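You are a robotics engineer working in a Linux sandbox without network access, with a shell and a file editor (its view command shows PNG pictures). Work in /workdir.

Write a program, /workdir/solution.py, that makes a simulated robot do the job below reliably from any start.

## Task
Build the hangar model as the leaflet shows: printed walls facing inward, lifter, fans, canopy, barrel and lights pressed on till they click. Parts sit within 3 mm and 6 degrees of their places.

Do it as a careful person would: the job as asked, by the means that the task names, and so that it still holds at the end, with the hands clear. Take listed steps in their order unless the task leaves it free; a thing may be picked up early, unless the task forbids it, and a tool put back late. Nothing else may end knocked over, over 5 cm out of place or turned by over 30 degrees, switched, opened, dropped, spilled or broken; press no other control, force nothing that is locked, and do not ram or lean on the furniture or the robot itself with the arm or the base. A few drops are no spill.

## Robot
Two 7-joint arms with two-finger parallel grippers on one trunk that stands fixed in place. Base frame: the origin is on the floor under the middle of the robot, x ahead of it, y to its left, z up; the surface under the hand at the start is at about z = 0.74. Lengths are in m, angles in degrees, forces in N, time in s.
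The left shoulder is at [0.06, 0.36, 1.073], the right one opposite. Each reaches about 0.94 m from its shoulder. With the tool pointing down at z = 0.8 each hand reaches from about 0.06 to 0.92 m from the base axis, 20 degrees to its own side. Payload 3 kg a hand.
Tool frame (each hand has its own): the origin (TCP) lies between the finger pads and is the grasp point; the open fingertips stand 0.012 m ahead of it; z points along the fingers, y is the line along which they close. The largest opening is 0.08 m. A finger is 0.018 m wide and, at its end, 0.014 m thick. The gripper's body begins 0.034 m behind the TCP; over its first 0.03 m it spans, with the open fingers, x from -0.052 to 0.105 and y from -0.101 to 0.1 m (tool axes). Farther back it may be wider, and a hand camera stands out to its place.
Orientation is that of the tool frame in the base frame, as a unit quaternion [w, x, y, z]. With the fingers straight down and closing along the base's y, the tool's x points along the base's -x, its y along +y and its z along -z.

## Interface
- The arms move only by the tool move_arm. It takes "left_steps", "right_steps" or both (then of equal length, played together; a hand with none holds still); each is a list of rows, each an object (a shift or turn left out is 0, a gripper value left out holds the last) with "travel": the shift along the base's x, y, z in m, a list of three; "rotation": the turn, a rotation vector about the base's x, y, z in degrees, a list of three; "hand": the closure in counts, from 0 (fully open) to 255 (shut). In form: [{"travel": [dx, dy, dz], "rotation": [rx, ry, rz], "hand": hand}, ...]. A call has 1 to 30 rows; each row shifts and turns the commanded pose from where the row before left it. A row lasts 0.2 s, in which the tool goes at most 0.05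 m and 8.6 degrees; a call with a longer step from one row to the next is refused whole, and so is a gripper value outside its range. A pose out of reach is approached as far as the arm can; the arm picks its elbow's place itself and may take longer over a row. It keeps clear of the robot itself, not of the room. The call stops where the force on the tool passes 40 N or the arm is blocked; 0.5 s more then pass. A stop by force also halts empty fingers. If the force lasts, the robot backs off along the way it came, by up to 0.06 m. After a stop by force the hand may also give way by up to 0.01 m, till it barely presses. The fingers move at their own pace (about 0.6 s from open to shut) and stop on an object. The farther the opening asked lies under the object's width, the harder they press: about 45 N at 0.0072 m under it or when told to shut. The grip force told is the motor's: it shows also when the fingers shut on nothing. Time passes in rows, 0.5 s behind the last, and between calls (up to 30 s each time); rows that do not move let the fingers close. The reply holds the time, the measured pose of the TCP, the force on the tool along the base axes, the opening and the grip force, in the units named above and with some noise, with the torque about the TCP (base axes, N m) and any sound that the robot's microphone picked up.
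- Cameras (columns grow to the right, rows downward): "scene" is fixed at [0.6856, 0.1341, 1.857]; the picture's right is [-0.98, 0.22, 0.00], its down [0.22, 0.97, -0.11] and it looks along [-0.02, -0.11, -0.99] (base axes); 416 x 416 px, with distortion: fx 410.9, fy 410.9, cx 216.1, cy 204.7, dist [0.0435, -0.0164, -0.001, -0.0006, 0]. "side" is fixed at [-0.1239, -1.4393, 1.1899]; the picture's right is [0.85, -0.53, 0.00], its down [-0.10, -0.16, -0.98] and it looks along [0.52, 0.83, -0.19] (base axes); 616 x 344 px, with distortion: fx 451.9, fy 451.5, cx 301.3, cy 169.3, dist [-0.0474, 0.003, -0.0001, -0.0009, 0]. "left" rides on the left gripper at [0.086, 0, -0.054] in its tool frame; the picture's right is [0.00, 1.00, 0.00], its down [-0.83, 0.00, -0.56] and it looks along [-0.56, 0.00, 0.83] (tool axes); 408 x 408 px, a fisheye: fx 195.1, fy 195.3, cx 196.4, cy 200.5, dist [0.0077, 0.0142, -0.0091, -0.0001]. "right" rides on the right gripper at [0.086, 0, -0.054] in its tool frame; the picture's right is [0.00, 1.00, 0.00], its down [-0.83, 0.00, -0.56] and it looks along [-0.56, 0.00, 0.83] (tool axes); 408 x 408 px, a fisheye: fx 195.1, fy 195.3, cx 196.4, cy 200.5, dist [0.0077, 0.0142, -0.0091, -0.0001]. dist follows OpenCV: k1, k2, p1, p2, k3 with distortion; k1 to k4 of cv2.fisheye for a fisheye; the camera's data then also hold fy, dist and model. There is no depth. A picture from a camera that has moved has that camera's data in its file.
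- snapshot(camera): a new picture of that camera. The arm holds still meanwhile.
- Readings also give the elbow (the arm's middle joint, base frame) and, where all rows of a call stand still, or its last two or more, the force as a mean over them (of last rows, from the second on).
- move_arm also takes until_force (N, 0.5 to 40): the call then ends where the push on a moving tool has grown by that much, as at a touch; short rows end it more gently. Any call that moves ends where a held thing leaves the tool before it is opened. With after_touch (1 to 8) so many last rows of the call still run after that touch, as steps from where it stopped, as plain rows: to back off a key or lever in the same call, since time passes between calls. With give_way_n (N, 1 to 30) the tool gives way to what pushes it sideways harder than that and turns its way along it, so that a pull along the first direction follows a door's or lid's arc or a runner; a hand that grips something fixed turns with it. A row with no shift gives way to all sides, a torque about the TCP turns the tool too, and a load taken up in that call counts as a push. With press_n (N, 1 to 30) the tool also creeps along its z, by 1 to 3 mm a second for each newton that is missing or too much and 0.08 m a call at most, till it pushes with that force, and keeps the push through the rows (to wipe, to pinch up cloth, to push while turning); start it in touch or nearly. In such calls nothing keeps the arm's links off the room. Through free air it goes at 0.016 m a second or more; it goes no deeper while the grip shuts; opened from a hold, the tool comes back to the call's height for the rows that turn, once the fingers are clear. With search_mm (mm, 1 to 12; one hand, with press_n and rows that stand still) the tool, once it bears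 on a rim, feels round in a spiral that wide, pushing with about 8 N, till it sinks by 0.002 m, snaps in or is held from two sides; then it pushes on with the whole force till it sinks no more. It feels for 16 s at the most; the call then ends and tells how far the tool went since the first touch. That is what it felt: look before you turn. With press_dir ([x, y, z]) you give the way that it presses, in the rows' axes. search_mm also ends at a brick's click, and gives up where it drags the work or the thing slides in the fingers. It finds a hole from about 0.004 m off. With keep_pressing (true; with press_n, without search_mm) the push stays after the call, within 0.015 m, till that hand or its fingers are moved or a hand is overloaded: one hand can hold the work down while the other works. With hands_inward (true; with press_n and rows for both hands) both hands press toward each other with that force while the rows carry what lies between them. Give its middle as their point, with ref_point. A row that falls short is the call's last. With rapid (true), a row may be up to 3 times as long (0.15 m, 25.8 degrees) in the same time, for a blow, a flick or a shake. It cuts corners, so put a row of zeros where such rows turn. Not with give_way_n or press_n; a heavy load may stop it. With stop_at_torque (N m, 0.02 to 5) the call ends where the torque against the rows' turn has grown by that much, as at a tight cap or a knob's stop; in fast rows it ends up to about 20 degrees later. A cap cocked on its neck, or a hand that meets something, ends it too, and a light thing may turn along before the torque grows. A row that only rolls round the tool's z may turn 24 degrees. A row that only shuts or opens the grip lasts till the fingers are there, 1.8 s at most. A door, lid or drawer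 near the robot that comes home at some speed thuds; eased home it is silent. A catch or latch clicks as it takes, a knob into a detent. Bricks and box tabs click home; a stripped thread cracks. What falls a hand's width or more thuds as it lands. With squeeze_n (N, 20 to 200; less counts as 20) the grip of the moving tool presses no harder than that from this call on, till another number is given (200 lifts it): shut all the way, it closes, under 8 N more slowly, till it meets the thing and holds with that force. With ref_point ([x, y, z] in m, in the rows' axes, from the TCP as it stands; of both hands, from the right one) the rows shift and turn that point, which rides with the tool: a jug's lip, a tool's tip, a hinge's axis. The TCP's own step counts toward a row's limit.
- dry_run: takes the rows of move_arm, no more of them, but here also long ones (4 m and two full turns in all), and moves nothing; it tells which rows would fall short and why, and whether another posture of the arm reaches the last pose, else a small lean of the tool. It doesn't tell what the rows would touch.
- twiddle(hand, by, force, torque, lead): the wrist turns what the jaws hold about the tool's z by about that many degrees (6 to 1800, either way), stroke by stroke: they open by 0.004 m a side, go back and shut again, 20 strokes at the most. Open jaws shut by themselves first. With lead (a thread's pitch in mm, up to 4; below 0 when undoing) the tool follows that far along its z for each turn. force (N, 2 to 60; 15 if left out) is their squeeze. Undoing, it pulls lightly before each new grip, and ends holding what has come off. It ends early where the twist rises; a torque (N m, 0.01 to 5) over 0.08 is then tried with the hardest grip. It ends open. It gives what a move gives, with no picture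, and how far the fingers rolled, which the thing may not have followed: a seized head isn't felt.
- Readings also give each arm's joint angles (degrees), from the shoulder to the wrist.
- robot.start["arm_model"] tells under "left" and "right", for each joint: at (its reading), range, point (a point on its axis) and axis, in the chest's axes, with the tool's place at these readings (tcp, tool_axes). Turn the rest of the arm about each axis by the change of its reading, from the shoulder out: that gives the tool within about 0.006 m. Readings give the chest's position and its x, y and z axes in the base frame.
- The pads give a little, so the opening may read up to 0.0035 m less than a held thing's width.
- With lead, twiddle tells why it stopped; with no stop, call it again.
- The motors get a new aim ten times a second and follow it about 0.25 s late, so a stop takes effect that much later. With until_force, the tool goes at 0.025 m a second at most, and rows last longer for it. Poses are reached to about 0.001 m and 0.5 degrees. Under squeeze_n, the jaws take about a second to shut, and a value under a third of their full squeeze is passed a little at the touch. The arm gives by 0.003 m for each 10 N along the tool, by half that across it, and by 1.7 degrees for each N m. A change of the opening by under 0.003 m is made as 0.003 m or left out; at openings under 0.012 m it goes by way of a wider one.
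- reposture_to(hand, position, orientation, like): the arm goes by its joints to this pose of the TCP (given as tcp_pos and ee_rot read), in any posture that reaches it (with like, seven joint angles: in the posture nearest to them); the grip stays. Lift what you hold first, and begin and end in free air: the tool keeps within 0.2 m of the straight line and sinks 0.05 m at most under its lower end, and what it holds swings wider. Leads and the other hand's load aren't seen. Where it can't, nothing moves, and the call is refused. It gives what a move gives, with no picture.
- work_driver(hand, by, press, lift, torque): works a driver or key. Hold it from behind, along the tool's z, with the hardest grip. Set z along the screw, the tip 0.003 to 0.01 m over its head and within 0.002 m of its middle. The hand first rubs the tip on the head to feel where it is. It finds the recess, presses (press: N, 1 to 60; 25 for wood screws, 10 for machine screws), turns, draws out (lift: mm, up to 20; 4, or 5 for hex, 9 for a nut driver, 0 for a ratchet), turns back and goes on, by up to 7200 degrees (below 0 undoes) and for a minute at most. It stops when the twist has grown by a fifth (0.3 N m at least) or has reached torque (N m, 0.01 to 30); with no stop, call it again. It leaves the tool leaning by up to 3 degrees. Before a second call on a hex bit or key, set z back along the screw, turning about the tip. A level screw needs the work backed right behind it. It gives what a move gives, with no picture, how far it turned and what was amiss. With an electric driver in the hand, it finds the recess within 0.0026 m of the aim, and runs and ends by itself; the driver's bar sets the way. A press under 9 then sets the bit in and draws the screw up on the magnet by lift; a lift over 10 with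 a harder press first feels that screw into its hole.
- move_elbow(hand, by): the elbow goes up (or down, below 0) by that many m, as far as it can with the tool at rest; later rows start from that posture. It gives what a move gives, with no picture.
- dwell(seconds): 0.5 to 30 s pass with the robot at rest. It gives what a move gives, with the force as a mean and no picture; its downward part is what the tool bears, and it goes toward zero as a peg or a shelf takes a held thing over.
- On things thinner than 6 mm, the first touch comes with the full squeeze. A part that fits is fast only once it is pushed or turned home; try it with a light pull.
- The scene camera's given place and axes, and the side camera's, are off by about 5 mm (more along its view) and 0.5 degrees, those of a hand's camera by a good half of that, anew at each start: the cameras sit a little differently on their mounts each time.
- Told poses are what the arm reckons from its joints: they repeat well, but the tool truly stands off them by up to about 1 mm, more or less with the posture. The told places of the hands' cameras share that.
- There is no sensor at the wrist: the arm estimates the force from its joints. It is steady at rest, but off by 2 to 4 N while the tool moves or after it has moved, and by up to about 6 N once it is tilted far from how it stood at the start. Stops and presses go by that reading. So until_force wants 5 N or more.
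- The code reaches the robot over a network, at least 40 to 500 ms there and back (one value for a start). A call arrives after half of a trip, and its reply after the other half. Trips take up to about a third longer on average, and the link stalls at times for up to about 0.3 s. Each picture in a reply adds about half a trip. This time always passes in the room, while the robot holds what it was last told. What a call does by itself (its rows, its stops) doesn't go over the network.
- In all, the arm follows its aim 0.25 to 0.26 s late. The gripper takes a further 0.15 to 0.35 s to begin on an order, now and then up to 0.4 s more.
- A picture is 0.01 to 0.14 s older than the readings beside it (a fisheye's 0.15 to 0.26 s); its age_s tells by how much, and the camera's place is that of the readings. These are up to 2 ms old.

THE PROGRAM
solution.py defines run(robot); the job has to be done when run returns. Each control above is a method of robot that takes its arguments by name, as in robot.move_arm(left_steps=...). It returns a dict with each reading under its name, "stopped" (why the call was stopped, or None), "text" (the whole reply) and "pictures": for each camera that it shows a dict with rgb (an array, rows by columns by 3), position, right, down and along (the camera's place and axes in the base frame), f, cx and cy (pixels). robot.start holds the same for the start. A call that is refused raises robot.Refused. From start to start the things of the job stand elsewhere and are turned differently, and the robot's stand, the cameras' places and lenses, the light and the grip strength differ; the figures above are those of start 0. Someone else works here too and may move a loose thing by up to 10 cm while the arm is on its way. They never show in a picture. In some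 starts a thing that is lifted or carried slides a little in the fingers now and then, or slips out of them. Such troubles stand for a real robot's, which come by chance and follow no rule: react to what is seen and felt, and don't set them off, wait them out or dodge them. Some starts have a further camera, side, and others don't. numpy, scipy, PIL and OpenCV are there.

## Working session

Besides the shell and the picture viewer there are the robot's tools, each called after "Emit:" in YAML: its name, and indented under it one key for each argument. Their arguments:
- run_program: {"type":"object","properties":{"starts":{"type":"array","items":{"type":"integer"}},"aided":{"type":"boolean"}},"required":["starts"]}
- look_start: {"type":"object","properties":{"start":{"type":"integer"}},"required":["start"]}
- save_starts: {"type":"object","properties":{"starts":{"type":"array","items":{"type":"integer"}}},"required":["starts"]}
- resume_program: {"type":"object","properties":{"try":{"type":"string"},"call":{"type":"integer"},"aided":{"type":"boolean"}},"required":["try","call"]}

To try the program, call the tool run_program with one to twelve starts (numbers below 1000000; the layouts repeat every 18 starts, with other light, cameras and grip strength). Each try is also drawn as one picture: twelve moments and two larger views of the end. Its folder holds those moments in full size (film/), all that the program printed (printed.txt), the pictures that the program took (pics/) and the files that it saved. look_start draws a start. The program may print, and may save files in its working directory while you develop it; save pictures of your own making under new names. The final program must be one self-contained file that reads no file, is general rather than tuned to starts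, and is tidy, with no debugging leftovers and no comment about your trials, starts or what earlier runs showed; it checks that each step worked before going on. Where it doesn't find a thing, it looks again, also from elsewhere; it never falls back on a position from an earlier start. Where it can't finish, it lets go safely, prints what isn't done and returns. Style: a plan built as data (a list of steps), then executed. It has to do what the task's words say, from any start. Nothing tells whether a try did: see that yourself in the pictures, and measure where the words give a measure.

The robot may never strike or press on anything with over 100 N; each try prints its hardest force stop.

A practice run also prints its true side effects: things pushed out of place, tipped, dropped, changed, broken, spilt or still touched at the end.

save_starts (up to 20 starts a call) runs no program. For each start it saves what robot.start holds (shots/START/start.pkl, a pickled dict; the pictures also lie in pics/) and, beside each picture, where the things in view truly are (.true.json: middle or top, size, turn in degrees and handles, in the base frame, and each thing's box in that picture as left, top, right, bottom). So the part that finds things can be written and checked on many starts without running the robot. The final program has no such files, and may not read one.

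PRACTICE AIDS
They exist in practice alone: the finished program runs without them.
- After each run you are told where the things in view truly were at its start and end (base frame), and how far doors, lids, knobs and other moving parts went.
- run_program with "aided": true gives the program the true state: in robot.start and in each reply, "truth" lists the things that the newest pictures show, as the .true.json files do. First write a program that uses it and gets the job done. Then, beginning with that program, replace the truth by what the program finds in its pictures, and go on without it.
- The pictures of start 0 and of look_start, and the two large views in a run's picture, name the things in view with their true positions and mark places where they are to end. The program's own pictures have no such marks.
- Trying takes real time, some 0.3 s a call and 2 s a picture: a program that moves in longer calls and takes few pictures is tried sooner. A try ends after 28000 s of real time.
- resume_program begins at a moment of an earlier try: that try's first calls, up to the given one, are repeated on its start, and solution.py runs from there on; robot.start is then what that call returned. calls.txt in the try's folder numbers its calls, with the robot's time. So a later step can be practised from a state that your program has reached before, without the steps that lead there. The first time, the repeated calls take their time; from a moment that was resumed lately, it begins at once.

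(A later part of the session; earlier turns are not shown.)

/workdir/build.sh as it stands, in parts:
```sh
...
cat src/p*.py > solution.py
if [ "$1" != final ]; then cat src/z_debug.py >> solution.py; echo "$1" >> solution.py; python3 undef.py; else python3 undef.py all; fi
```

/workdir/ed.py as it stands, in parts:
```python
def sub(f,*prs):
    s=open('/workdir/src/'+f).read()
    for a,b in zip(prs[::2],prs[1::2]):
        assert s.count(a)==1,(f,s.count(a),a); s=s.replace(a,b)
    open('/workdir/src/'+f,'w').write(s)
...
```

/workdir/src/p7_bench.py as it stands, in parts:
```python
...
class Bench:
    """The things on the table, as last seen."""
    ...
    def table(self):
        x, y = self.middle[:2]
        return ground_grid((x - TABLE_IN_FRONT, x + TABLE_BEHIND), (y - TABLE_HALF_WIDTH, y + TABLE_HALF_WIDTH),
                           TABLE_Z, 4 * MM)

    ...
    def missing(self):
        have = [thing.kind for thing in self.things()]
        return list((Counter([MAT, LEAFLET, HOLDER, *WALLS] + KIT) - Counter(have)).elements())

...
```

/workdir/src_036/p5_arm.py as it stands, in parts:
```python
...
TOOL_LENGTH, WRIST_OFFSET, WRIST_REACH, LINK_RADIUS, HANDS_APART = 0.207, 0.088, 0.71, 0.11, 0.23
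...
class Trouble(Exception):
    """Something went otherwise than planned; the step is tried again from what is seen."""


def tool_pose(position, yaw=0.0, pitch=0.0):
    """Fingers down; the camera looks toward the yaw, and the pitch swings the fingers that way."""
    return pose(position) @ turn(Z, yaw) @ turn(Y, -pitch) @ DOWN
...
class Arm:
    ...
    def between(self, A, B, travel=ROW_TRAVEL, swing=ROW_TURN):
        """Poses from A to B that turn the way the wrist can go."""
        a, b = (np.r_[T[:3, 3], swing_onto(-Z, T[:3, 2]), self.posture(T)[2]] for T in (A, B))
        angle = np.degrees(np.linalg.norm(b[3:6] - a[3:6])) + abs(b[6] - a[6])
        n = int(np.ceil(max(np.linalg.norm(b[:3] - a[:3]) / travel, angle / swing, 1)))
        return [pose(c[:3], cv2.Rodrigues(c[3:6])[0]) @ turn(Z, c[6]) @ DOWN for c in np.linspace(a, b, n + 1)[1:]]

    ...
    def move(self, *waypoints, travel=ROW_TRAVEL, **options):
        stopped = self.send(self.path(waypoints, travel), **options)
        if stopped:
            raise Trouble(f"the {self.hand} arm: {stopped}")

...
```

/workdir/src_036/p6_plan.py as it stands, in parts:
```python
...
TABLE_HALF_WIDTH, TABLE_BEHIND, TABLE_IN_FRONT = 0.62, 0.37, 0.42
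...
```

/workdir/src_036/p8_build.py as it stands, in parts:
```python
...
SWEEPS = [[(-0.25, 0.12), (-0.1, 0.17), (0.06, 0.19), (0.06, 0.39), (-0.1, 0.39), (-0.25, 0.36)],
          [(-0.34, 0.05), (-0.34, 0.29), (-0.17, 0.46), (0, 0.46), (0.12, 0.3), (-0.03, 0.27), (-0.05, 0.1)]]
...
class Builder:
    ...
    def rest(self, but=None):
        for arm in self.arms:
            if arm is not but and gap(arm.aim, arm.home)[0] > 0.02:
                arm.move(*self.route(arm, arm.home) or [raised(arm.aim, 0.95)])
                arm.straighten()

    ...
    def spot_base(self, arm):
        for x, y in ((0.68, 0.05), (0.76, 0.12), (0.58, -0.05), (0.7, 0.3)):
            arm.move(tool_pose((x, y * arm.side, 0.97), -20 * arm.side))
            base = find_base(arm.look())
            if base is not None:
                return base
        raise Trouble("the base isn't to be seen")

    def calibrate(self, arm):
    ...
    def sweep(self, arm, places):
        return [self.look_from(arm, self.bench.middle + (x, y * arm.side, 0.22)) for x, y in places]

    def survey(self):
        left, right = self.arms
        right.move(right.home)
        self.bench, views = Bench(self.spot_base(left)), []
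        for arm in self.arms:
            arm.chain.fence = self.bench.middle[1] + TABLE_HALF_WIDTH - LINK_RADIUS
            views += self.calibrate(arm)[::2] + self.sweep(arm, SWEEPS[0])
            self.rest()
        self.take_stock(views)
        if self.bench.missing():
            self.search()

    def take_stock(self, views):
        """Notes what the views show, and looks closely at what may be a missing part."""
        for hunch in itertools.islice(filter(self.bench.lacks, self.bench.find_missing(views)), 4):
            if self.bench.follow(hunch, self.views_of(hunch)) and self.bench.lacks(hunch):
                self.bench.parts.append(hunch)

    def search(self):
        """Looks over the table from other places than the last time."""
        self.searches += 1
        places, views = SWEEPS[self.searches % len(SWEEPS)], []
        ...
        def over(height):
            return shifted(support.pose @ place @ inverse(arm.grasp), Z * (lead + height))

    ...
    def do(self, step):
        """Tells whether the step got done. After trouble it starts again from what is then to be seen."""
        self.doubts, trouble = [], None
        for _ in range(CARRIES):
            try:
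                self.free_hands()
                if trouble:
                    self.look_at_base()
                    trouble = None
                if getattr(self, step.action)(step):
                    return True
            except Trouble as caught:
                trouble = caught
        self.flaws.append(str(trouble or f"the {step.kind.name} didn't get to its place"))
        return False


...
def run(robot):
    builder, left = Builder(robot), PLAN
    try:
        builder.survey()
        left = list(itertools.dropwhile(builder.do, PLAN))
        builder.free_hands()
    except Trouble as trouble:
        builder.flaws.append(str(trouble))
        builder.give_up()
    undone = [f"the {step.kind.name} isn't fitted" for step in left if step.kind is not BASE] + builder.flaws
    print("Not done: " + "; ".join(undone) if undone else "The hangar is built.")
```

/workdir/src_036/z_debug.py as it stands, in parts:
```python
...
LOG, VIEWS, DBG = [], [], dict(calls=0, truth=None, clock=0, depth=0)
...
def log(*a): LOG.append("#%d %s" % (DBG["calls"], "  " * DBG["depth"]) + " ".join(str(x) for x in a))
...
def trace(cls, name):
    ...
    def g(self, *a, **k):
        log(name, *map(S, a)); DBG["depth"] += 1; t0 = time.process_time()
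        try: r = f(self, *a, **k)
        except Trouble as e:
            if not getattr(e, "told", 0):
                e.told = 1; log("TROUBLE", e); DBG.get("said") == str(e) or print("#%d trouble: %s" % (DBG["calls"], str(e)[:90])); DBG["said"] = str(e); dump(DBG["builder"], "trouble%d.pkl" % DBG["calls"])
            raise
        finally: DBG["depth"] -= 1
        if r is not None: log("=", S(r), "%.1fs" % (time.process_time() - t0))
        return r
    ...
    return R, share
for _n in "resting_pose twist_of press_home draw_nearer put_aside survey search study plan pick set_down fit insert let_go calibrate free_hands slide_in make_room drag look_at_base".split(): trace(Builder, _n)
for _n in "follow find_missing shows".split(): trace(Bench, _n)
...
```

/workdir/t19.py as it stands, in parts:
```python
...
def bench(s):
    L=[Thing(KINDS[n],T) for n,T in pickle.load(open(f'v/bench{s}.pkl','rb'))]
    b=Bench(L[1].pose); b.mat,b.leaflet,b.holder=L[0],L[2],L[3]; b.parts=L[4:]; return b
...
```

```bash
cd /workdir && cat src/p2_models.py; sed -n 56,92p src/p5_arm.py
```

```text
# ---------------------------------------------------------------- the kit (mm; a part's origin is under its middle)

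DARKER, LIGHTER, YELLOWER, GREYER = (-1, -1, -1), (1, 1, 1), (1, 0.6, -1), (-0.5, 0.3, 1)
POSTS = [(-95, 60), (0, 60), (95, 60), (-95, -35)]
SLOTS = (-52, 0, 52)
RING_CENTRE, RING_RADIUS = (20, -24), 53.8


def on_top(xs, ys, z, tint, paint):
    return Mark([(x, y, z) for x, y in rectangle(xs, ys)], tint, paint=paint)


def on_front(outline, tint, paint):
    return Mark([(x, -1.5, z) for x, z in outline], tint, (0, -1, 0), paint)


def socket(radius, at=(0, 0)):
    return Mark(circle(radius, 0, at, 12)[::-1], DARKER, (0, 0, -1), "dark")


POST_SHAPE = Shape([solid for x, y in POSTS for solid in (
    box((x - 3.25, x + 3.25), (y - 3.25, y + 3.25), (0, 69)), cylinder(2.25, (69, 89), at=(x, y), n=12))], (), 9, 9)


def base_shape():
    solids = [box((-120, 120), (-85, 85), (-16, 0), "dark", "grey")] + POST_SHAPE.solids
    marks = [Mark(circle(RING_RADIUS, 0, RING_CENTRE, 96), YELLOWER, stroke=True),
             Mark([(82.6, -38, 0), (105.8, -24, 0), (82.6, -10, 0)], LIGHTER, paint="white")]
    marks += [Mark([(x, -83, 0), (x, 83, 0)], DARKER, stroke=True, closed=False) for x in range(-100, 101, 20)]
    marks += [Mark([(-118, y, 0), (118, y, 0)], DARKER, stroke=True, closed=False) for y in 21.25 * np.arange(-3, 4)]
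    return Shape(solids, marks, spacing=2.5, grain=8)


def hull_shape():
    solids = [box((-35.5, 20.5), (-15.9, 15.9), (0, 19.7), "white"),
              slab([(20.5, 0.5), (35.5, 4.2), (35.5, 8.4), (20.5, 19.4)], 14.5, "orange")]
    solids += [prism([(-31.5, 15.9 * s), (4.9, 15.9 * s), (-6.2, 52 * s), (-28.4, 52 * s)], 0.5, 4.5, "white")
               for s in (1, -1)]
    solids += [cylinder(1.9, (z, z + 6), "white", at=(x, y), n=8)
               for x, y, z in ((-17.5, 41, 4.5), (-17.5, -41, 4.5), (-2, 0, 19.7), (10, 0, 19.7))]
    marks = [on_top((x, x + 3), (-11.1, 11.1), 19.7, (0, -0.6, -1), "orange") for x in (-33.5, -27.5, -21.5)]
    return Shape(solids, marks, grain=3)


def pillar_shape():
    solids = [box(sorted((2 * sx, 10.9 * sx)), sorted((2 * sy, 10.9 * sy)), (0, 70), "slate")
              for sx in (1, -1) for sy in (1, -1)] + [box((-6.6, 6.6), (-6.6, 6.6), (0, 70), "slate")]
    bore = rectangle((-3.65, 3.65), (-3.65, 3.65))
    return Shape(solids, [Mark([(x, y, 70) for x, y in bore], DARKER),
                          Mark([(x, y, 0) for x, y in bore[::-1]], DARKER, (0, 0, -1))], grain=3)


def rail_shape():
    solids = [box((-106, 106), (36.5, 58.5), (0, 10), "yellow"), box((-106, -84), (-58.5, 36.5), (0, 10), "yellow")]
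    return Shape(solids, [Mark(circle(3, 10, (x, y - 12.5), 12), DARKER) for x, y in POSTS], spacing=2, grain=5)


def wall_shape(ground, prints):
    marks = [on_front(rectangle((-40.4, 40.4), heights), None, paint)
             for heights, paint in (((0.1, 4.8), "dark"), ((4.8, 61.8), ground), ((61.8, 67.9), "dark"))]
    marks += [Mark([(-x, -1.5, z), (x, -1.5, z)], DARKER, -Y, closed=False) for x, z in ((40, 61.8), (-40, 4.8))]
    return Shape([box((-40.5, 40.5), (-1.5, 1.5), (0, 68), "plain")], marks + prints, spacing=1.5, grain=3)


def pipe(x, z, tint, paint):
    return on_front([(x, z), (32.5, z), (32.5, z + 4), (x + 4, z + 4), (x + 4, 62), (x, 62)], tint, paint)


def holder_shape(filled):
    ridges = [box((-40, 40), sorted((y + 2 * s, y + 9 * s)), (6, 20), "wood") for y in SLOTS for s in (1, -1)]
    walls = [box((-40.5, 40.5), (y - 1.5, y + 1.5), (6, 74)) for y in filled]
    return Shape([box((-40, 40), (-70, 70), (0, 6), "wood")] + ridges + walls, spacing=2, grain=6)


def leaflet_shape():
    profile = [(0, 0), (193, 0), (193, 265), (158, 265), (0, 8)]
    return Shape([Solid(*([(x, y, z) for y, z in profile] for x in (-212, 212)), "white")], spacing=8, grain=20)


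def fan_shape():
    marks = [Mark(circle(8.1, 12.4), GREYER, paint="pale"), socket(2.5)]
    return Shape([cylinder(10.5, (0, 12.4), "orange")], marks, grain=2)


def canopy_shape():
    body = slab([(-12.8, 0), (12.8, 0), (12.8, 8), (3.3, 13.5), (-12.8, 13.5)], 10, "blue")
    hollow = Mark([(x, y, 0) for x, y in rectangle((-13, 13), (10, -10))], None, (0, 0, -1), "dark")
    return Shape([body], [hollow], grain=2)


def light_shape():
    return Shape([cylinder(8.1, (0, 13), "iron"), cylinder(7.2, (13, 17.3), "amber"),
                  cylinder(7.2, (17.3, 20), "amber", top_radius=4.1)], grain=2)


@dataclass
class Grip:
    """Where the pads may take a part (mm), along which of its axes they close, and how wide it is there."""
    point: tuple
    width: float
    axis: np.ndarray = field(default_factory=Y.copy)
    cost: float = 0.0


@dataclass(eq=False)
class Kind:
    """A sort of thing. Ups are its axes that can point up at rest; it looks the same fold times round its z."""
    name: str
    shape: Shape
    grips: tuple = ()
    ups: tuple = (Z,)
    fold: int = 1
    reversible: bool = False

    @cached_property
    def symmetries(self):
        turns = [turn(Z, 360 * k / self.fold) for k in range(self.fold)]
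        return np.array(turns + [swung(T, np.pi * X, self.shape.centre) for T in turns if self.reversible])


def wall_kind(name, ground, prints):
    grips = [Grip((x, 0, 56), 3, cost=abs(x) / 30) for x in (0, -20, 20)]
    return Kind(name, wall_shape(ground, prints), grips, (Y, -Y, X, -X, Z))


ROUND = 24
BASE = Kind("base", base_shape(), [Grip((*POSTS[1], 57), 6.5, X)])
MAT = Kind("mat", Shape([box((-400, 400), (-150, 150), (-10, 0), "dark", "green")], spacing=8, grain=20))
LEAFLET = Kind("leaflet", leaflet_shape())
HOLDER = Kind("holder", holder_shape(()), fold=2)
FULL_HOLDER = holder_shape(SLOTS)
BARREL = Kind("barrel", Shape([cylinder(10.9, (0, 30), "red")], grain=2),
              [Grip((0, 0, 18), 21.5), Grip((0, 0, 15), 30, Z, 0.5)], (Z, X, -Z), ROUND)
HULL = Kind("lifter", hull_shape(), [Grip((-9, 0, 12), 32), Grip((9, 0, 12), 32, cost=0.3)])
FAN = Kind("fan", fan_shape(), [Grip((0, 0, 7), 20.5), Grip((0, 0, 6.4), 12.8, Z, 0.5)], (Z, X, -Z), ROUND)
CANOPY = Kind("canopy", canopy_shape(), [Grip((0, 0, 7), 20), Grip((0, 0, 6), 26, X, 0.6)], (Z, X, Y, -X, -Y, -Z))
PILLAR = Kind("pillar", pillar_shape(),
              [Grip((0, 0, 57), 22), Grip((0, 0, 40), 22, cost=0.3), Grip((0, 0, 35), 70, Z, 0.5)], (Z, X), 4, True)
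RAIL = Kind("rail", rail_shape(), [Grip((x, 47.5, 5), 22, cost=abs(x + 30) / 60) for x in (-30, -65, 30, 65)]
            + [Grip((-95, y, 5), 22, X, 1.3 - y / 100) for y in (10, -12, -42)])
LIGHT = Kind("light", light_shape(), [Grip((0, 0, 8), 16.2)], (Z, X), ROUND)
WINDOW_WALL = wall_kind("window wall", "pale", [
    on_front(rectangle((x - 8.5, x + 8.5), (31, 52.7)), DARKER, "slate") for x in (-20, 0, 20)])
PIPE_WALL = wall_kind("pipe wall", "leaf", [
    pipe(-24.5, 19, LIGHTER, "pale"), pipe(-15, 30, (1, 0, 0), "wood"), pipe(-5.3, 41, LIGHTER, "pale")])
DOOR_WALL = wall_kind("door wall", "orange", [on_front(rectangle((-23.5, 23.5), (5, 50.6)), GREYER, "pale")])
WALLS = (WINDOW_WALL, PIPE_WALL, DOOR_WALL)


# ---------------------------------------------------------------- the gripper (mm, tool axes)

def tapered(*ends):
    """A body between two rectangles, each given as its xs, ys and z."""
    return Solid(*([(x, y, z) for x, y in rectangle(xs, ys)] for xs, ys, z in ends))


def finger_shape(side):
    def section(inner, outer, half_width, z):
        return (-half_width, half_width), (inner * side, outer * side), z
    return Shape([tapered(section(0, 14, 9, 12), section(0, 16, 9.5, -6)),
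                  tapered(section(5, 16, 9.5, -6), section(12, 27, 10.5, -24)),
                  tapered(section(4, 27, 10.5, -24), section(4, 27, 10.5, -36))], spacing=4, grain=6)


PAD_CENTRE, FINGERTIP = 3.5 * MM, 12 * MM
FINGERS = {side: finger_shape(side) for side in (1, -1)}
PALM = Shape([box((-20, 20), (-101, 101), (-108, -34))], spacing=20, grain=20)
HAND = Shape([tapered(((-19, 19), (-101, 101), -34), ((-32, 32), (-101, 101), -108)),
              box((-52, -22), (-16, 16), (-81, -44)),
              slab([(76, -60), (94, -48), (112, -69), (92, -84)], 14),
              slab([(28, -88), (80, -64), (92, -84), (30, -104)], 10)], spacing=6, grain=8)
WRIST = Shape([box((-60, 60), (-90, 90), (-170, -112)), box((-60, 60), (-60, 60), (-290, -170))], spacing=15, grain=25)
BODY_POINTS = np.float32(np.vstack([HAND.corners, HAND.edge, HAND.skin, WRIST.edge, WRIST.skin]))
SIGHT_LINE = np.outer(np.linspace(0.2, 1, 30), (0.086, 0, -0.054))
JOINT_POINTS = np.vstack([circle(75 * np.cos(a), -75 * np.sin(a), n=12) for a in (0, 0.5, 1, 1.4)]) * MM


def finger_points(*openings):
    return np.vstack([points + Y * side * opening / 2 for side, shape in FINGERS.items()
                      for points in (shape.corners, shape.edge, shape.skin) for opening in openings])


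def gripper_covers(tool, opening):
    return [(PALM, tool)] + [(shape, tool @ pose(Y * side * opening / 2)) for side, shape in FINGERS.items()]
class Arm:
    """One arm. It keeps track of the pose it was last told (aim) and of what it holds."""

    def __init__(self, robot, hand):
        self.robot, self.hand, self.side = robot, hand, SIDE[hand]
        self.reply = robot.start
        self.aim = self.tool
        chest = pose(robot.start["chest position"], np.transpose(robot.start["chest axes"]))
        self.chain = Chain(robot.start["arm_model"][hand], chest)
        self.shoulder = self.chain.points[0]
        self.home = tool_pose(self.shoulder + (0.46, 0, 0.06))
        self.home_angles = self.chain.follow(self.chain.first, self.between(self.aim, self.home))
        self.mount = inverse(self.tool) @ told_camera_pose(robot.snapshot(camera=hand)["pictures"][hand])
        self.grey = 100.0
        self.load = self.grasp = self.first_grasp = self.source = None
        self.clicks = 0

    def reading(self, name):
        return np.array(self.reply[f"{self.hand}_{name}"])

    @property
    def tool(self):
        return pose(self.reading("tcp_pos"), Rotation.from_quat(np.roll(self.reading("ee_rot"), -1)).as_matrix())

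    @property
    def opening(self):
        return float(self.reading("opening"))

    def wrist(self, tools):
        """The way from the shoulder to the wrist joint."""
        z = tools[..., :3, 2]
        flange = tools[..., :3, 3] - TOOL_LENGTH * z - self.shoulder
        return flange - WRIST_OFFSET * unit(flange - z * (flange * z).sum(-1, keepdims=True))

    def joint_points(self, tool):
        return self.shoulder + self.wrist(tool) + JOINT_POINTS
```

```bash
cd /workdir && cat > e1.py <<'EOF'
from ed import *
between('p8_build.py','    def survey(self):','    def take_stock(self, views):','''    def survey(self):
        """Finds the base, calibrates both cameras on it and takes stock of the table. After trouble it starts over."""
        left, right = self.arms
        right.move(right.home)
        for tries_left in (2, 1, 0):
            self.bench, views = Bench(self.spot_base(left)), []
            try:
                for arm in self.arms:
                    arm.chain.fence = self.bench.middle[1] + TABLE_HALF_WIDTH - LINK_RADIUS
                    views += self.calibrate(arm)[::2] + self.sweep(arm, SWEEPS[0])
                    self.rest()
                self.take_stock(views)
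                if self.bench.missing():
                    self.search()
                return
            except SETBACKS:
                if not tries_left:
                    raise
                self.rest()

''')
sub('p8_build.py','''            except Trouble as caught:''','''            except SETBACKS as caught:''','''    except Trouble as trouble:
        builder.flaws''','''    except SETBACKS as trouble:
        builder.flaws''')
sub('p5_arm.py','''the step is tried again from what is seen."""
''','''the step is tried again from what is seen."""


SETBACKS = Trouble, ValueError  # The latter is how a fit on degenerate data fails.
''')
sub('z_debug.py','''            raise
        finally: DBG["depth"] -= 1''','''            raise
        except ValueError: log(traceback.format_exc()); print("#%d VALUEERROR" % DBG["calls"]); raise
        finally: DBG["depth"] -= 1''','"resting_pose twist_of','"carry square_pillars resting_pose twist_of')
EOF
python3 e1.py && sed -n '/def survey/,/def search/p' src/p8_build.py && ./build.sh final && ./build.sh
```

```text
    def survey(self):
        """Finds the base, calibrates both cameras on it and takes stock of the table. After trouble it starts over."""
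        left, right = self.arms
        right.move(right.home)
        for tries_left in (2, 1, 0):
            self.bench, views = Bench(self.spot_base(left)), []
            try:
                for arm in self.arms:
                    arm.chain.fence = self.bench.middle[1] + TABLE_HALF_WIDTH - LINK_RADIUS
                    views += self.calibrate(arm)[::2] + self.sweep(arm, SWEEPS[0])
                    self.rest()
                self.take_stock(views)
                if self.bench.missing():
                    self.search()
                return
            except SETBACKS:
                if not tries_left:
                    raise
                self.rest()

    def take_stock(self, views):
        """Notes what the views show, and looks closely at what may be a missing part."""
        for hunch in itertools.islice(filter(self.bench.lacks, self.bench.find_missing(views)), 4):
            if self.bench.follow(hunch, self.views_of(hunch)) and self.bench.lacks(hunch):
                self.bench.parts.append(hunch)

    def search(self):
unused globals ['finger_shape', 'run']
unused methods ['carry', 'draw_nearer', 'square_pillars']
long lines []
```

Emit:
run_program:
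  starts: [137,138,139,147,149,150,153]
  aided: false

```text
start 137: the program ran to its end; ended at 1451 s after 649 calls; force stops 1, the hardest at 50 N; side effects: none; picture: runs/041_start137/film.png
truly, at the start (base frame, m): grooved pillar middle [0.862, 0.193, 0.751], turned 169.0 degrees; grooved pillar middle [0.527, 0.115, 0.785], turned -6.0 degrees; grooved pillar middle [0.621, 0.343, 0.785], turned 178.0 degrees; grooved pillar middle [0.528, 0.013, 0.785], turned -99.0 degrees; door wall panel middle [0.646, 0.235, 0.79], turned -90.0 degrees; pipe wall panel middle [0.698, 0.235, 0.79], turned -90.0 degrees; window wall panel middle [0.75, 0.235, 0.79], turned -90.0 degrees; corner rail middle [0.761, -0.493, 0.75], turned -45.0 degrees; warning light middle [0.561, -0.206, 0.76], turned -70.0 degrees; warning light middle [0.631, -0.296, 0.76], turned -95.0 degrees; lifter hull middle [0.506, -0.104, 0.762], turned 14.0 degrees; cockpit canopy middle [0.614, -0.252, 0.757], turned 72.0 degrees; fuel barrel middle [0.636, -0.204, 0.761], turned 63.0 degrees; lift fan middle [0.782, -0.34, 0.756], turned -77.0 degrees; lift fan middle [0.583, -0.435, 0.756], turned 60.0 degrees; slotted wall holder middle [0.698, 0.235, 0.76], turned -90.0 degrees
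truly, at the end (base frame, m): grooved pillar middle [0.723, -0.135, 0.801], turned -89.0 degrees; grooved pillar middle [0.724, -0.04, 0.801], turned -90.0 degrees; grooved pillar middle [0.629, 0.054, 0.801], turned 180.0 degrees; grooved pillar middle [0.723, 0.054, 0.801], turned -90.0 degrees; door wall panel middle [0.723, -0.088, 0.8], turned -90.0 degrees; pipe wall panel middle [0.676, 0.054, 0.8], turned 0.0 degrees; window wall panel middle [0.723, 0.007, 0.8], turned -90.0 degrees; corner rail middle [0.676, -0.041, 0.841], turned -90.0 degrees; warning light middle [0.629, 0.055, 0.857], turned -56.0 degrees; warning light middle [0.723, -0.135, 0.856], turned -87.0 degrees; lifter hull middle [0.64, -0.067, 0.779], turned -90.0 degrees; cockpit canopy middle [0.64, -0.072, 0.793], turned -90.0 degrees; fuel barrel middle [0.684, 0.01, 0.781], turned 11.0 degrees; lift fan middle [0.599, -0.05, 0.778], turned -65.0 degrees; lift fan middle [0.681, -0.05, 0.778], turned -116.0 degrees; slotted wall holder middle [0.698, 0.235, 0.76], turned -90.0 degrees
The hangar is built.
calls 649 views 168 clock 1451.3 real 1625 cpu 276

start 138: the program ran to its end; ended at 1926 s after 813 calls; force stops 1, the hardest at 71 N; side effects: none; picture: runs/041_start138/film.png
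truly, at the start (base frame, m): grooved pillar middle [0.528, 0.022, 0.785], turned -38.0 degrees; grooved pillar middle [0.682, 0.299, 0.785], turned 76.0 degrees; grooved pillar middle [0.54, -0.112, 0.785], turned 171.0 degrees; grooved pillar middle [0.562, 0.362, 0.751], turned 19.0 degrees; door wall panel middle [0.646, 0.185, 0.79], turned -90.0 degrees; pipe wall panel middle [0.698, 0.185, 0.79], turned -90.0 degrees; window wall panel middle [0.75, 0.185, 0.79], turned -90.0 degrees; corner rail middle [0.735, -0.365, 0.755], turned -90.0 degrees; warning light middle [0.502, -0.086, 0.75], turned 41.0 degrees; warning light middle [0.662, -0.541, 0.748], turned -73.0 degrees; lifter hull middle [0.578, -0.302, 0.763], turned -90.0 degrees; cockpit canopy middle [0.549, -0.223, 0.757], turned -36.0 degrees; fuel barrel middle [0.748, -0.528, 0.751], turned -94.0 degrees; lift fan middle [0.589, -0.366, 0.756], turned 77.0 degrees; lift fan middle [0.591, -0.486, 0.756], turned 131.0 degrees; slotted wall holder middle [0.698, 0.185, 0.76], turned -90.0 degrees
truly, at the end (base frame, m): grooved pillar middle [0.628, 0.005, 0.801], turned 1.0 degrees; grooved pillar middle [0.723, 0.005, 0.801], turned 91.0 degrees; grooved pillar middle [0.723, -0.09, 0.801], turned -180.0 degrees; grooved pillar middle [0.723, -0.185, 0.801], turned -178.0 degrees; door wall panel middle [0.722, -0.138, 0.8], turned -90.0 degrees; pipe wall panel middle [0.675, 0.005, 0.8], turned -1.0 degrees; window wall panel middle [0.723, -0.043, 0.8], turned -90.0 degrees; corner rail middle [0.675, -0.091, 0.841], turned -90.0 degrees; warning light middle [0.723, -0.185, 0.856], turned -114.0 degrees; warning light middle [0.628, 0.005, 0.856], turned -41.0 degrees; lifter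 hull middle [0.639, -0.117, 0.779], turned -90.0 degrees; cockpit canopy middle [0.639, -0.122, 0.793], turned -90.0 degrees; fuel barrel middle [0.683, -0.04, 0.781], turned -18.0 degrees; lift fan middle [0.598, -0.1, 0.778], turned 89.0 degrees; lift fan middle [0.68, -0.1, 0.778], turned -42.0 degrees
#559 trouble: the pipe wall doesn't go home
The hangar is built.
calls 813 views 203 clock 1925.7 real 2263 cpu 307

start 139: the program ran to its end; ended at 1792 s after 833 calls; force stops 1, the hardest at 57 N; side effects: none; picture: runs/041_start139/film.png
truly, at the start (base frame, m): grooved pillar middle [0.561, 0.15, 0.751], turned -100.0 degrees; grooved pillar middle [0.739, 0.171, 0.785], turned -98.0 degrees; grooved pillar middle [0.907, 0.359, 0.785], turned 150.0 degrees; grooved pillar middle [0.675, 0.285, 0.785], turned 30.0 degrees; door wall panel middle [0.746, 0.285, 0.79], turned -90.0 degrees; pipe wall panel middle [0.798, 0.285, 0.79], turned -90.0 degrees; window wall panel middle [0.85, 0.285, 0.79], turned -90.0 degrees; corner rail middle [0.836, -0.265, 0.755], turned -90.0 degrees; warning light middle [0.751, -0.137, 0.76], turned -44.0 degrees; warning light middle [0.684, -0.375, 0.76], turned 107.0 degrees; lifter hull middle [0.619, -0.202, 0.763], turned 3.0 degrees; cockpit canopy middle [0.736, -0.364, 0.757], turned 1.0 degrees; fuel barrel middle [0.803, -0.34, 0.765], turned -90.0 degrees; lift fan middle [0.636, -0.03, 0.756], turned -14.0 degrees; lift fan middle [0.72, -0.314, 0.756], turned 22.0 degrees; slotted wall holder middle [0.798, 0.285, 0.76], turned -90.0 degrees
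truly, at the end (base frame, m): grooved pillar middle [0.792, -0.084, 0.801], turned -87.0 degrees; grooved pillar middle [0.791, 0.106, 0.801], turned -1.0 degrees; grooved pillar middle [0.792, 0.011, 0.801], turned -180.0 degrees; grooved pillar middle [0.697, 0.106, 0.801], turned 0.0 degrees; door wall panel middle [0.792, -0.037, 0.8], turned -90.0 degrees; pipe wall panel middle [0.744, 0.106, 0.8], turned 0.0 degrees; window wall panel middle [0.791, 0.058, 0.8], turned -90.0 degrees; corner rail middle [0.745, 0.011, 0.841], turned -90.0 degrees; warning light middle [0.697, 0.106, 0.856], turned -119.0 degrees; warning light middle [0.793, -0.083, 0.857], turned 123.0 degrees; lifter hull middle [0.708, -0.017, 0.779], turned -90.0 degrees; cockpit canopy middle [0.708, -0.021, 0.793], turned -90.0 degrees; fuel barrel middle [0.752, 0.061, 0.781], turned -99.0 degrees; lift fan middle [0.749, 0.001, 0.777], turned 135.0 degrees; lift fan middle [0.667, 0.001, 0.778], turned 38.0 degrees
#494 trouble: the left arm: stopped in row 3 (left hand): the held thing left the tool; the commanded po
The hangar is built.
calls 833 views 219 clock 1791.5 real 2015 cpu 316

start 147: the program ran to its end; ended at 1776 s after 739 calls; force stops 1, the hardest at 51 N; side effects: none; picture: runs/041_start147/film.png
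truly, at the start (base frame, m): grooved pillar middle [0.56, 0.408, 0.751], turned 155.0 degrees; grooved pillar middle [0.681, 0.424, 0.751], turned -94.0 degrees; grooved pillar middle [0.644, 0.176, 0.785], turned 149.0 degrees; grooved pillar middle [0.695, 0.309, 0.785], turned 69.0 degrees; door wall panel middle [0.696, 0.235, 0.79], turned -90.0 degrees; pipe wall panel middle [0.748, 0.235, 0.79], turned -90.0 degrees; window wall panel middle [0.8, 0.235, 0.79], turned -90.0 degrees; corner rail middle [0.786, -0.315, 0.755], turned -90.0 degrees; warning light middle [0.698, -0.331, 0.76], turned 4.0 degrees; warning light middle [0.633, -0.401, 0.76], turned -21.0 degrees; lifter hull middle [0.55, -0.25, 0.76], turned -143.0 degrees; cockpit canopy middle [0.708, -0.46, 0.75], turned 153.0 degrees; fuel barrel middle [0.643, -0.46, 0.755], turned -112.0 degrees; lift fan middle [0.664, -0.215, 0.756], turned -105.0 degrees; lift fan middle [0.685, -0.377, 0.756], turned 94.0 degrees; hangar base middle [0.713, -0.04, 0.802], turned -90.0 degrees
truly, at the end (base frame, m): grooved pillar middle [0.734, -0.042, 0.801], turned 1.0 degrees; grooved pillar middle [0.735, -0.136, 0.801], turned -180.0 degrees; grooved pillar middle [0.639, 0.053, 0.801], turned 0.0 degrees; grooved pillar middle [0.734, 0.053, 0.801], turned 0.0 degrees; door wall panel middle [0.734, -0.089, 0.8], turned -90.0 degrees; pipe wall panel middle [0.687, 0.053, 0.8], turned 0.0 degrees; window wall panel middle [0.734, 0.005, 0.8], turned -90.0 degrees; corner rail middle [0.687, -0.042, 0.841], turned -90.0 degrees; warning light middle [0.639, 0.053, 0.856], turned 68.0 degrees; warning light middle [0.735, -0.136, 0.856], turned 17.0 degrees; lifter hull middle [0.65,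 -0.069, 0.779], turned -90.0 degrees; cockpit canopy middle [0.65, -0.074, 0.793], turned -90.0 degrees; fuel barrel middle [0.694, 0.008, 0.781], turned 27.0 degrees; lift fan middle [0.691, -0.051, 0.777], turned 58.0 degrees; lift fan middle [0.609, -0.052, 0.777], turned 90.0 degrees
#351 trouble: the left arm: stopped in row 8 (left hand): the held thing left the tool; the commanded po
The hangar is built.
calls 739 views 191 clock 1775.6 real 1853 cpu 264

start 149: the program ran to its end; ended at 1556 s after 760 calls; force stops 1, the hardest at 52 N; side effects: none; picture: runs/041_start149/film.png
truly, at the start (base frame, m): grooved pillar middle [0.546, 0.313, 0.751], turned 25.0 degrees; grooved pillar middle [0.639, 0.001, 0.785], turned 54.0 degrees; grooved pillar middle [0.706, 0.194, 0.785], turned -117.0 degrees; grooved pillar middle [0.616, 0.386, 0.785], turned 98.0 degrees; door wall panel middle [0.746, 0.285, 0.79], turned -90.0 degrees; pipe wall panel middle [0.798, 0.285, 0.79], turned -90.0 degrees; window wall panel middle [0.85, 0.285, 0.79], turned -90.0 degrees; corner rail middle [0.836, -0.265, 0.755], turned -90.0 degrees; warning light middle [0.64, -0.088, 0.76], turned -137.0 degrees; warning light middle [0.653, -0.35, 0.76], turned -90.0 degrees; lifter hull middle [0.626, -0.247, 0.763], turned 17.0 degrees; cockpit canopy middle [0.679, -0.385, 0.757], turned 162.0 degrees; fuel barrel middle [0.803, -0.34, 0.765], turned -90.0 degrees; lift fan middle [0.718, -0.29, 0.756], turned -90.0 degrees; lift fan middle [0.71, -0.211, 0.756], turned -75.0 degrees; slotted wall holder middle [0.798, 0.285, 0.76], turned -90.0 degrees
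truly, at the end (base frame, m): grooved pillar middle [0.787, -0.085, 0.801], turned -90.0 degrees; grooved pillar middle [0.691, 0.106, 0.801], turned 90.0 degrees; grooved pillar middle [0.786, 0.011, 0.801], turned -89.0 degrees; grooved pillar middle [0.787, 0.105, 0.801], turned 89.0 degrees; door wall panel middle [0.787, -0.038, 0.8], turned -90.0 degrees; pipe wall panel middle [0.74, 0.105, 0.8], turned 0.0 degrees; window wall panel middle [0.786, 0.058, 0.8], turned -90.0 degrees; corner rail middle [0.74, 0.011, 0.841], turned -90.0 degrees; warning light middle [0.692, 0.106, 0.856], turned -109.0 degrees; warning light middle [0.786, -0.085, 0.856], turned -53.0 degrees; lifter hull middle [0.703, -0.017, 0.779], turned -90.0 degrees; cockpit canopy middle [0.703, -0.021, 0.793], turned -90.0 degrees; fuel barrel middle [0.747, 0.061, 0.781], turned -101.0 degrees; lift fan middle [0.744, 0.001, 0.778], turned 80.0 degrees; lift fan middle [0.662, 0.001, 0.777], turned -77.0 degrees
#678 trouble: the light isn't where it was
The hangar is built.
calls 760 views 198 clock 1555.7 real 1755 cpu 240

start 150: the program ran to its end; ended at 1348 s after 617 calls; force stops 0; side effects: none; picture: runs/041_start150/film.png
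truly, at the start (base frame, m): grooved pillar middle [0.616, 0.352, 0.785], turned 88.0 degrees; grooved pillar middle [0.67, 0.45, 0.785], turned -156.0 degrees; grooved pillar middle [0.661, 0.231, 0.785], turned -84.0 degrees; grooved pillar middle [0.859, 0.288, 0.785], turned 146.0 degrees; door wall panel middle [0.696, 0.335, 0.79], turned -90.0 degrees; pipe wall panel middle [0.748, 0.335, 0.79], turned -90.0 degrees; window wall panel middle [0.8, 0.335, 0.79], turned -90.0 degrees; corner rail middle [0.861, -0.354, 0.751], turned 9.0 degrees; warning light middle [0.658, -0.115, 0.76], turned -19.0 degrees; warning light middle [0.741, -0.211, 0.76], turned -168.0 degrees; lifter hull middle [0.559, -0.028, 0.762], turned -87.0 degrees; cockpit canopy middle [0.59, -0.132, 0.757], turned -157.0 degrees; fuel barrel middle [0.638, -0.337, 0.761], turned 102.0 degrees; lift fan middle [0.841, -0.212, 0.756], turned 167.0 degrees; lift fan middle [0.716, -0.088, 0.756], turned 0.0 degrees; hangar base middle [0.713, 0.06, 0.802], turned -90.0 degrees
truly, at the end (base frame, m): grooved pillar middle [0.678, 0.155, 0.801], turned 89.0 degrees; grooved pillar middle [0.773, 0.155, 0.801], turned -179.0 degrees; grooved pillar middle [0.773, 0.06, 0.801], turned 0.0 degrees; grooved pillar middle [0.773, -0.035, 0.801], turned -180.0 degrees; door wall panel middle [0.773, 0.012, 0.8], turned -90.0 degrees; pipe wall panel middle [0.726, 0.155, 0.8], turned 0.0 degrees; window wall panel middle [0.773, 0.107, 0.8], turned -90.0 degrees; corner rail middle [0.725, 0.06, 0.841], turned -90.0 degrees; warning light middle [0.773, -0.035, 0.856], turned -1.0 degrees; warning light middle [0.678, 0.155, 0.856], turned -140.0 degrees; lifter hull middle [0.689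, 0.033, 0.779], turned -90.0 degrees; cockpit canopy middle [0.689, 0.028, 0.793], turned -90.0 degrees; fuel barrel middle [0.733, 0.11, 0.781], turned 11.0 degrees; lift fan middle [0.648, 0.05, 0.777], turned 175.0 degrees; lift fan middle [0.73, 0.05, 0.777], turned 126.0 degrees; slotted wall holder middle [0.748, 0.335, 0.76], turned -90.0 degrees
The hangar is built.
calls 617 views 164 clock 1347.5 real 1503 cpu 213

start 153: the program ran to its end; ended at 1510 s after 689 calls; force stops 1, the hardest at 40 N; side effects: none; picture: runs/041_start153/film.png
truly, at the start (base frame, m): grooved pillar middle [0.603, 0.256, 0.785], turned -88.0 degrees; grooved pillar middle [0.686, 0.409, 0.785], turned -93.0 degrees; grooved pillar middle [0.579, 0.123, 0.785], turned -161.0 degrees; grooved pillar middle [0.593, 0.212, 0.785], turned -24.0 degrees; door wall panel middle [0.696, 0.335, 0.79], turned -90.0 degrees; pipe wall panel middle [0.748, 0.335, 0.79], turned -90.0 degrees; window wall panel middle [0.8, 0.335, 0.79], turned -90.0 degrees; corner rail middle [0.867, -0.352, 0.751], turned 40.0 degrees; warning light middle [0.601, -0.334, 0.76], turned -60.0 degrees; warning light middle [0.648, -0.321, 0.76], turned 17.0 degrees; lifter hull middle [0.634, -0.219, 0.763], turned 151.0 degrees; cockpit canopy middle [0.83, -0.202, 0.757], turned -131.0 degrees; fuel barrel middle [0.712, -0.452, 0.751], turned -93.0 degrees; lift fan middle [0.586, -0.026, 0.756], turned -41.0 degrees; lift fan middle [0.615, -0.093, 0.756], turned -2.0 degrees; hangar base middle [0.713, 0.06, 0.802], turned -90.0 degrees
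truly, at the end (base frame, m): grooved pillar middle [0.773, 0.155, 0.801], turned -1.0 degrees; grooved pillar middle [0.773, -0.035, 0.801], turned -180.0 degrees; grooved pillar middle [0.679, 0.154, 0.801], turned -180.0 degrees; grooved pillar middle [0.773, 0.059, 0.801], turned 0.0 degrees; door wall panel middle [0.773, 0.013, 0.8], turned -90.0 degrees; pipe wall panel middle [0.725, 0.155, 0.8], turned 0.0 degrees; window wall panel middle [0.773, 0.106, 0.8], turned -90.0 degrees; corner rail middle [0.725, 0.059, 0.841], turned -90.0 degrees; warning light middle [0.678, 0.155, 0.856], turned 4.0 degrees; warning light middle [0.773, -0.035, 0.856], turned 38.0 degrees; lifter hull middle [0.689, 0.033, 0.779], turned -90.0 degrees; cockpit canopy middle [0.689, 0.028, 0.793], turned -90.0 degrees; fuel barrel middle [0.733, 0.11, 0.781], turned 69.0 degrees; lift fan middle [0.73, 0.05, 0.777], turned 173.0 degrees; lift fan middle [0.648, 0.05, 0.778], turned -18.0 degrees; slotted wall holder middle [0.748, 0.335, 0.76], turned -90.0 degrees
#103 trouble: the left arm: stopped in row 6 (left hand): the held thing left the tool; the commanded po
#641 trouble: the right arm: stopped in row 9 (right hand): the held thing left the tool; the commanded 
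The hangar is built.
calls 689 views 179 clock 1510.3 real 1631 cpu 215
```

```bash
cd /workdir; cat > t80.py <<'EOF'
# force stops with context
import glob,re,sys
for d in sorted(glob.glob('runs/'+sys.argv[1])):
    try: L=open(d+'/log.txt').read().split('\n')
    except: continue
    step=''; mv=[]
    for i,l in enumerate(L):
        m=re.search(r'STEP \d+ (\w+)',l)
        if m: step=m[1]
        if ' . ' in l:
            mv.append(re.sub(r'\s+',' ',l).replace('press_dir=[0, 0, -1] give_way_n=2 ','').replace('[0. 0. 0.] ','').replace('the force on the tool passed its limit',''))
            if 'passed its limit' in l:
                print('==',d[5:],step); [print('  ',x[:150].split(' (the read')[0]) for x in mv[-int(sys.argv[2]):]]
EOF
python3 t80.py '041_*' 4
```

```text
== 041_start137 lifter
   #144 . l move 6 press_n=3 -> [639.7 -76.1 790.8] F [-0.1, 0.4, 2.4] op31.2 
   #145 . l move 6 press_n=21 -> [639.6 -76.1 790.6] F [-2.8, 2.5, 19.3] op31.2 
   #146 . l move 6 press_n=3 -> [639.7 -76.1 790.7] F [-0.4, 0.8, 2.7] op31.2 
   #147 . l move 6 press_n=28 -> [639.7 -75.4 786.2] F [-0.9, 1.8, 1.5] op31.2 snap stopped in row 6 (left hand):  at 50 N
== 041_start138 canopy
   #272 . r move 4 [ 0.75 1. -4.54] until_force=11 -> [ 638.8 -118.6 829.1] F [-1.7, 1.5, -1.1] op0.0 
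   #273 . r move 19 [ 0. 0. -27.] until_force=8 -> [ 638.1 -118.1 816.9] F [-1.3, 0.9, -0.3] op0.0 stopped in row 13 (right hand): the force on the tool 
   #274 . r move 6 press_n=30 -> [ 638.5 -118.6 816.2] F [-4.0, -0.7, 29.6] op0.0 
   #275 . r move 14 press_n=30 -> [ 638.1 -120.1 812. ] F [-1.2, 1.0, -1.3] op5.5 snap stopped in row 3 (right hand):  at 71 N
== 041_start139 canopy
   #306 . r move 4 [ 0.89 0.4 -4.9 ] until_force=11 -> [739.3 -18.5 828.9] F [-1.0, 0.0, 1.0] op0.0 
   #307 . r move 19 [ 0. 0. -27.] until_force=8 -> [739.2 -18.4 816.8] F [-0.7, -1.1, 1.6] op0.0 stopped in row 14 (right hand): the force on the tool ch
   #308 . r move 6 press_n=30 -> [739.2 -18.6 816.4] F [-4.0, -2.3, 29.2] op0.0 
   #309 . r move 14 press_n=30 -> [739.3 -19. 812.1] F [-1.2, -0.4, 3.2] op9.7 snap stopped in row 9 (right hand):  at 57 N
== 041_start147 canopy
   #309 . r move 4 [ 0.43 0.19 -4.96] until_force=11 -> [688.7 -68.6 829.1] F [0.2, 1.1, 1.0] op0.0 
   #310 . r move 19 [ 0. 0. -27.] until_force=8 -> [689.2 -68.2 817.2] F [1.5, 1.0, 1.4] op0.0 stopped in row 11 (right hand): the force on the tool chan
   #311 . r move 6 press_n=30 -> [689.2 -68.2 816.8] F [-1.4, 0.0, 28.6] op0.0 
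   #312 . r move 14 press_n=30 -> [690. -69.7 812.6] F [0.9, -0.4, 3.2] op9.8 snap stopped in row 12 (right hand):  at 51 N
== 041_start149 canopy
   #248 . r move 4 [ 1.39 0.44 -4.28] until_force=11 -> [738.7 -18.7 828.7] F [0.5, 1.0, -0.7] op0.0 
   #249 . r move 19 [ 0. 0. -27.] until_force=8 -> [739.5 -18.2 817. ] F [1.4, 1.2, -0.2] op0.0 stopped in row 14 (right hand): the force on the tool cha
   #250 . r move 6 press_n=30 -> [739.4 -18.3 816.5] F [-0.8, 1.1, 27.9] op0.0 
   #251 . r move 14 press_n=30 -> [739.1 -19.2 812.6] F [0.4, 0.9, -0.1] op0.0 snap stopped in row 7 (right hand):  at 52 N
== 041_start153 canopy
   #290 . l move 26 [ 168.53 -329.37 -297.33] -> [688. 30.1 835.3] F [-1.0, 1.8, -0.4] op0.0 
   #291 . l move 5 [ 0.63 0.53 -6.73] until_force=11 -> [688.3 30.6 828.7] F [-2.5, 1.3, 0.6] op0.0 
   #292 . l move 19 [ 0. 0. -27.] until_force=8 -> [689. 30.3 816. ] F [-1.8, 2.3, -2.0] op0.0 stopped in row 15 (left hand): the force on the tool chang
   #293 . l move 6 press_n=30 -> [688.7 30.1 812.4] F [-1.3, 0.9, 0.1] op0.0 snap stopped in row 4 (left hand):  at 40 N
```

```bash
cd /workdir && cat > t81.py <<'EOF'
# presses per tight part: depth history
import glob,re,sys
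name=sys.argv[2]
for d in sorted(glob.glob('runs/'+sys.argv[1])):
    try: L=open(d+'/log.txt').read().split('\n')
    except: continue
    step=''; out=[]; z0=None
    for l in L:
        m=re.search(r'STEP \d+ (\w+)',l)
        if m: step=m[1]
        if step!=name: continue
        if re.match(r'#\d+ +(slide_in|press_home) ',l): out.append('|'+l.split()[1][0].upper()); z0=None
        m=re.search(r'move (\d+) .*?(press_n=(\d+))?.*-> \[([^\]]*)\] F \[([^\]]*)\] op(\S+) (.*)',l)
        if m and ' . ' in l and out:
            z=float(m[4].split()[2]); p=re.search(r'press_n=(\d+)',l)
            if not p: z0=z; continue
            if p[1]!='3': out.append('%s%s:%.1f%s%s'%(p[1],'r' if m[1]=='14' else '',z0-z,'*' if 'snap' in l else '',''.join('(%sN)'%x for x in re.findall(r'limit at (\d+) N',l))))
        m=re.search(r'load v\d+ \[(\S+) (\S+) (\S+) \| (\S+) (\S+)',l)
        if m and out and ':' in out[-1]: out.append('slid[%s %s %s]'%(m[1],m[3],m[5]))
    print(d[5:].replace('start',''),' '.join(out))
EOF
python3 t81.py '0[34][0-9]_*' canopy | awk '$1>="034"' | grep -v "^03[789]" | cut -c1-170
```

```text
034_108 
034_109 |S 14:1.1 21:3.9*
034_110 |S 14:1.4 21:5.0*
034_111 |S 14:0.7 21:0.8 28:5.3*(40N)
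034_112 |S 14:0.8 21:0.9
034_113 |S 14:0.1 21:0.5 28:0.9 slid[-0.35 -0.86 6.85] |P 30:3.6*
034_114 |S 14:0.3 21:0.5 28:0.7 slid[-0.00 0.01 -0.08] |P 30:4.3*(40N)
035_115 |S 14:0.1 21:0.3 28:0.4 slid[-0.03 -0.03 0.05] |P 30:0.4 30r:4.4*(50N)
035_116 |S 14:0.2 21:0.3 28:0.2 slid[0.02 0.09 0.05] |S 14:0.2 21:0.2 28:0.3 slid[0.01 0.04 0.05] |P 30:14.5 30r:14.5 30r:14.5 30r:14.5 |P |P |P |S 14:1.6 21:4.0*
035_117 |S 14:0.2 21:0.4 28:5.7*
035_118 |S 14:0.4 21:0.3 28:0.6 slid[0.01 0.01 0.09] |P 30:0.7 30r:0.9 30r:4.8*(46N)
035_119 |S 14:0.9 21:1.0 28:5.2*
035_120 |S 14:0.2 21:4.7*
035_121 |S 14:1.3 21:4.0*
036_122 |S |S 14:0.2 21:4.5*
036_123 |S 14:4.3*
036_124 |S 14:0.2 21:0.4 28:0.7 slid[-0.02 -0.05 0.01] |P 30:0.5 30r:5.2*
036_125 |S 14:1.1 21:4.6*
036_126 |S 14:4.1*
036_127 |S 14:1.3 21:2.7 28:5.6*
036_128 |S 14:0.2 21:0.3 28:0.4 slid[0.03 0.09 -0.18] |P 30:0.5 30r:5.1*
040_130 |S 14:0.3 21:0.5 28:0.9 slid[-0.02 -0.08 -0.10] |P 30:0.5 30r:4.5*(53N)
040_131 |S 14:0.2 21:0.3 28:0.5 slid[-0.02 -0.05 -0.04] |P 30:0.4 30r:4.2*(49N)
040_132 |S 14:0.9 21:2.3 28:4.9*
040_133 |S 14:0.4 21:0.5 28:1.4 slid[0.10 0.28 -0.47] |P 30:1.0 30r:5.6*
040_134 |S |S |S |S |S |S |S |S |S 14:0.2 21:0.3 28:0.5 slid[-0.01 -0.01 0.08] |P 30:0.8 30r:5.2*
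040_135 |S 14:1.9 21:4.8*
040_136 |S 14:0.7 21:0.8 28:1.1 slid[-0.00 -0.00 0.01] |P 30:0.5 30r:4.3*(58N)
041_137 |S 14:0.5 21:0.8 28:0.8
041_138 |S 14:0.4 21:0.5 28:0.8 slid[0.00 -0.03 0.03] |P 30:0.7 30r:4.9*(71N)
041_139 |S 14:1.9 21:2.0 28:2.4 slid[0.01 0.05 0.03] |P 30:0.4 30r:4.7*(57N)
041_147 |S 14:0.2 21:0.3 28:0.4 slid[0.00 -0.02 -0.07] |P 30:0.4 30r:4.6*(51N)
041_149 |S 14:0.2 21:0.3 28:0.5 slid[-0.05 -0.15 -0.05] |P 30:0.5 30r:4.4*(52N)
041_150 |S |S 14:2.2 21:4.9*
041_153 |S 14:0.4 21:0.8 28:1.1 slid[-0.01 0.01 0.06] |P 30:3.6*(40N)
```

```bash
cd /workdir && for k in barrel lifter fan canopy light; do python3 t81.py '0[34][0-9]_*' $k | awk '$1>="036"' | grep -v "^03[789]" | python3 -c "
import sys,re
for l in sys.stdin:
    w=l.split(); print(w[0] if '$k'=='barrel' else '', ','.join(x+y for x,y in re.findall(r'(\d+r?):[\d.]+\*(\(\d+N\))?',l)) or '-')" > /tmp/k_$k.txt; done; paste /tmp/k_barrel.txt /tmp/k_lifter.txt /tmp/k_fan.txt /tmp/k_canopy.txt /tmp/k_light.txt | column -t; grep -h "^#275\|^#274" runs/041_start138/log.txt | cut -c1-400; grep -n "^ *27[45]" runs/041_start138/calls.txt | cut -c1-600
```

```text
#274       . r move 6 [0. 0. 0.] press_n=30 press_dir=[0, 0, -1] give_way_n=2 -> [ 638.5 -118.6  816.2] F [-4.0, -0.7, 29.6] op0.0   
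#275       . r move 14 [0. 0. 0.] press_n=30 press_dir=[0, 0, -1] give_way_n=2 -> [ 638.1 -120.1  812. ] F [-1.2, 1.0, -1.3] op5.5  snap stopped in row 3 (right hand): the force on the tool passed its limit at 71 N (the readings are from after the
274:274 647.1 s move_arm
275:275 648.4 s move_arm
```

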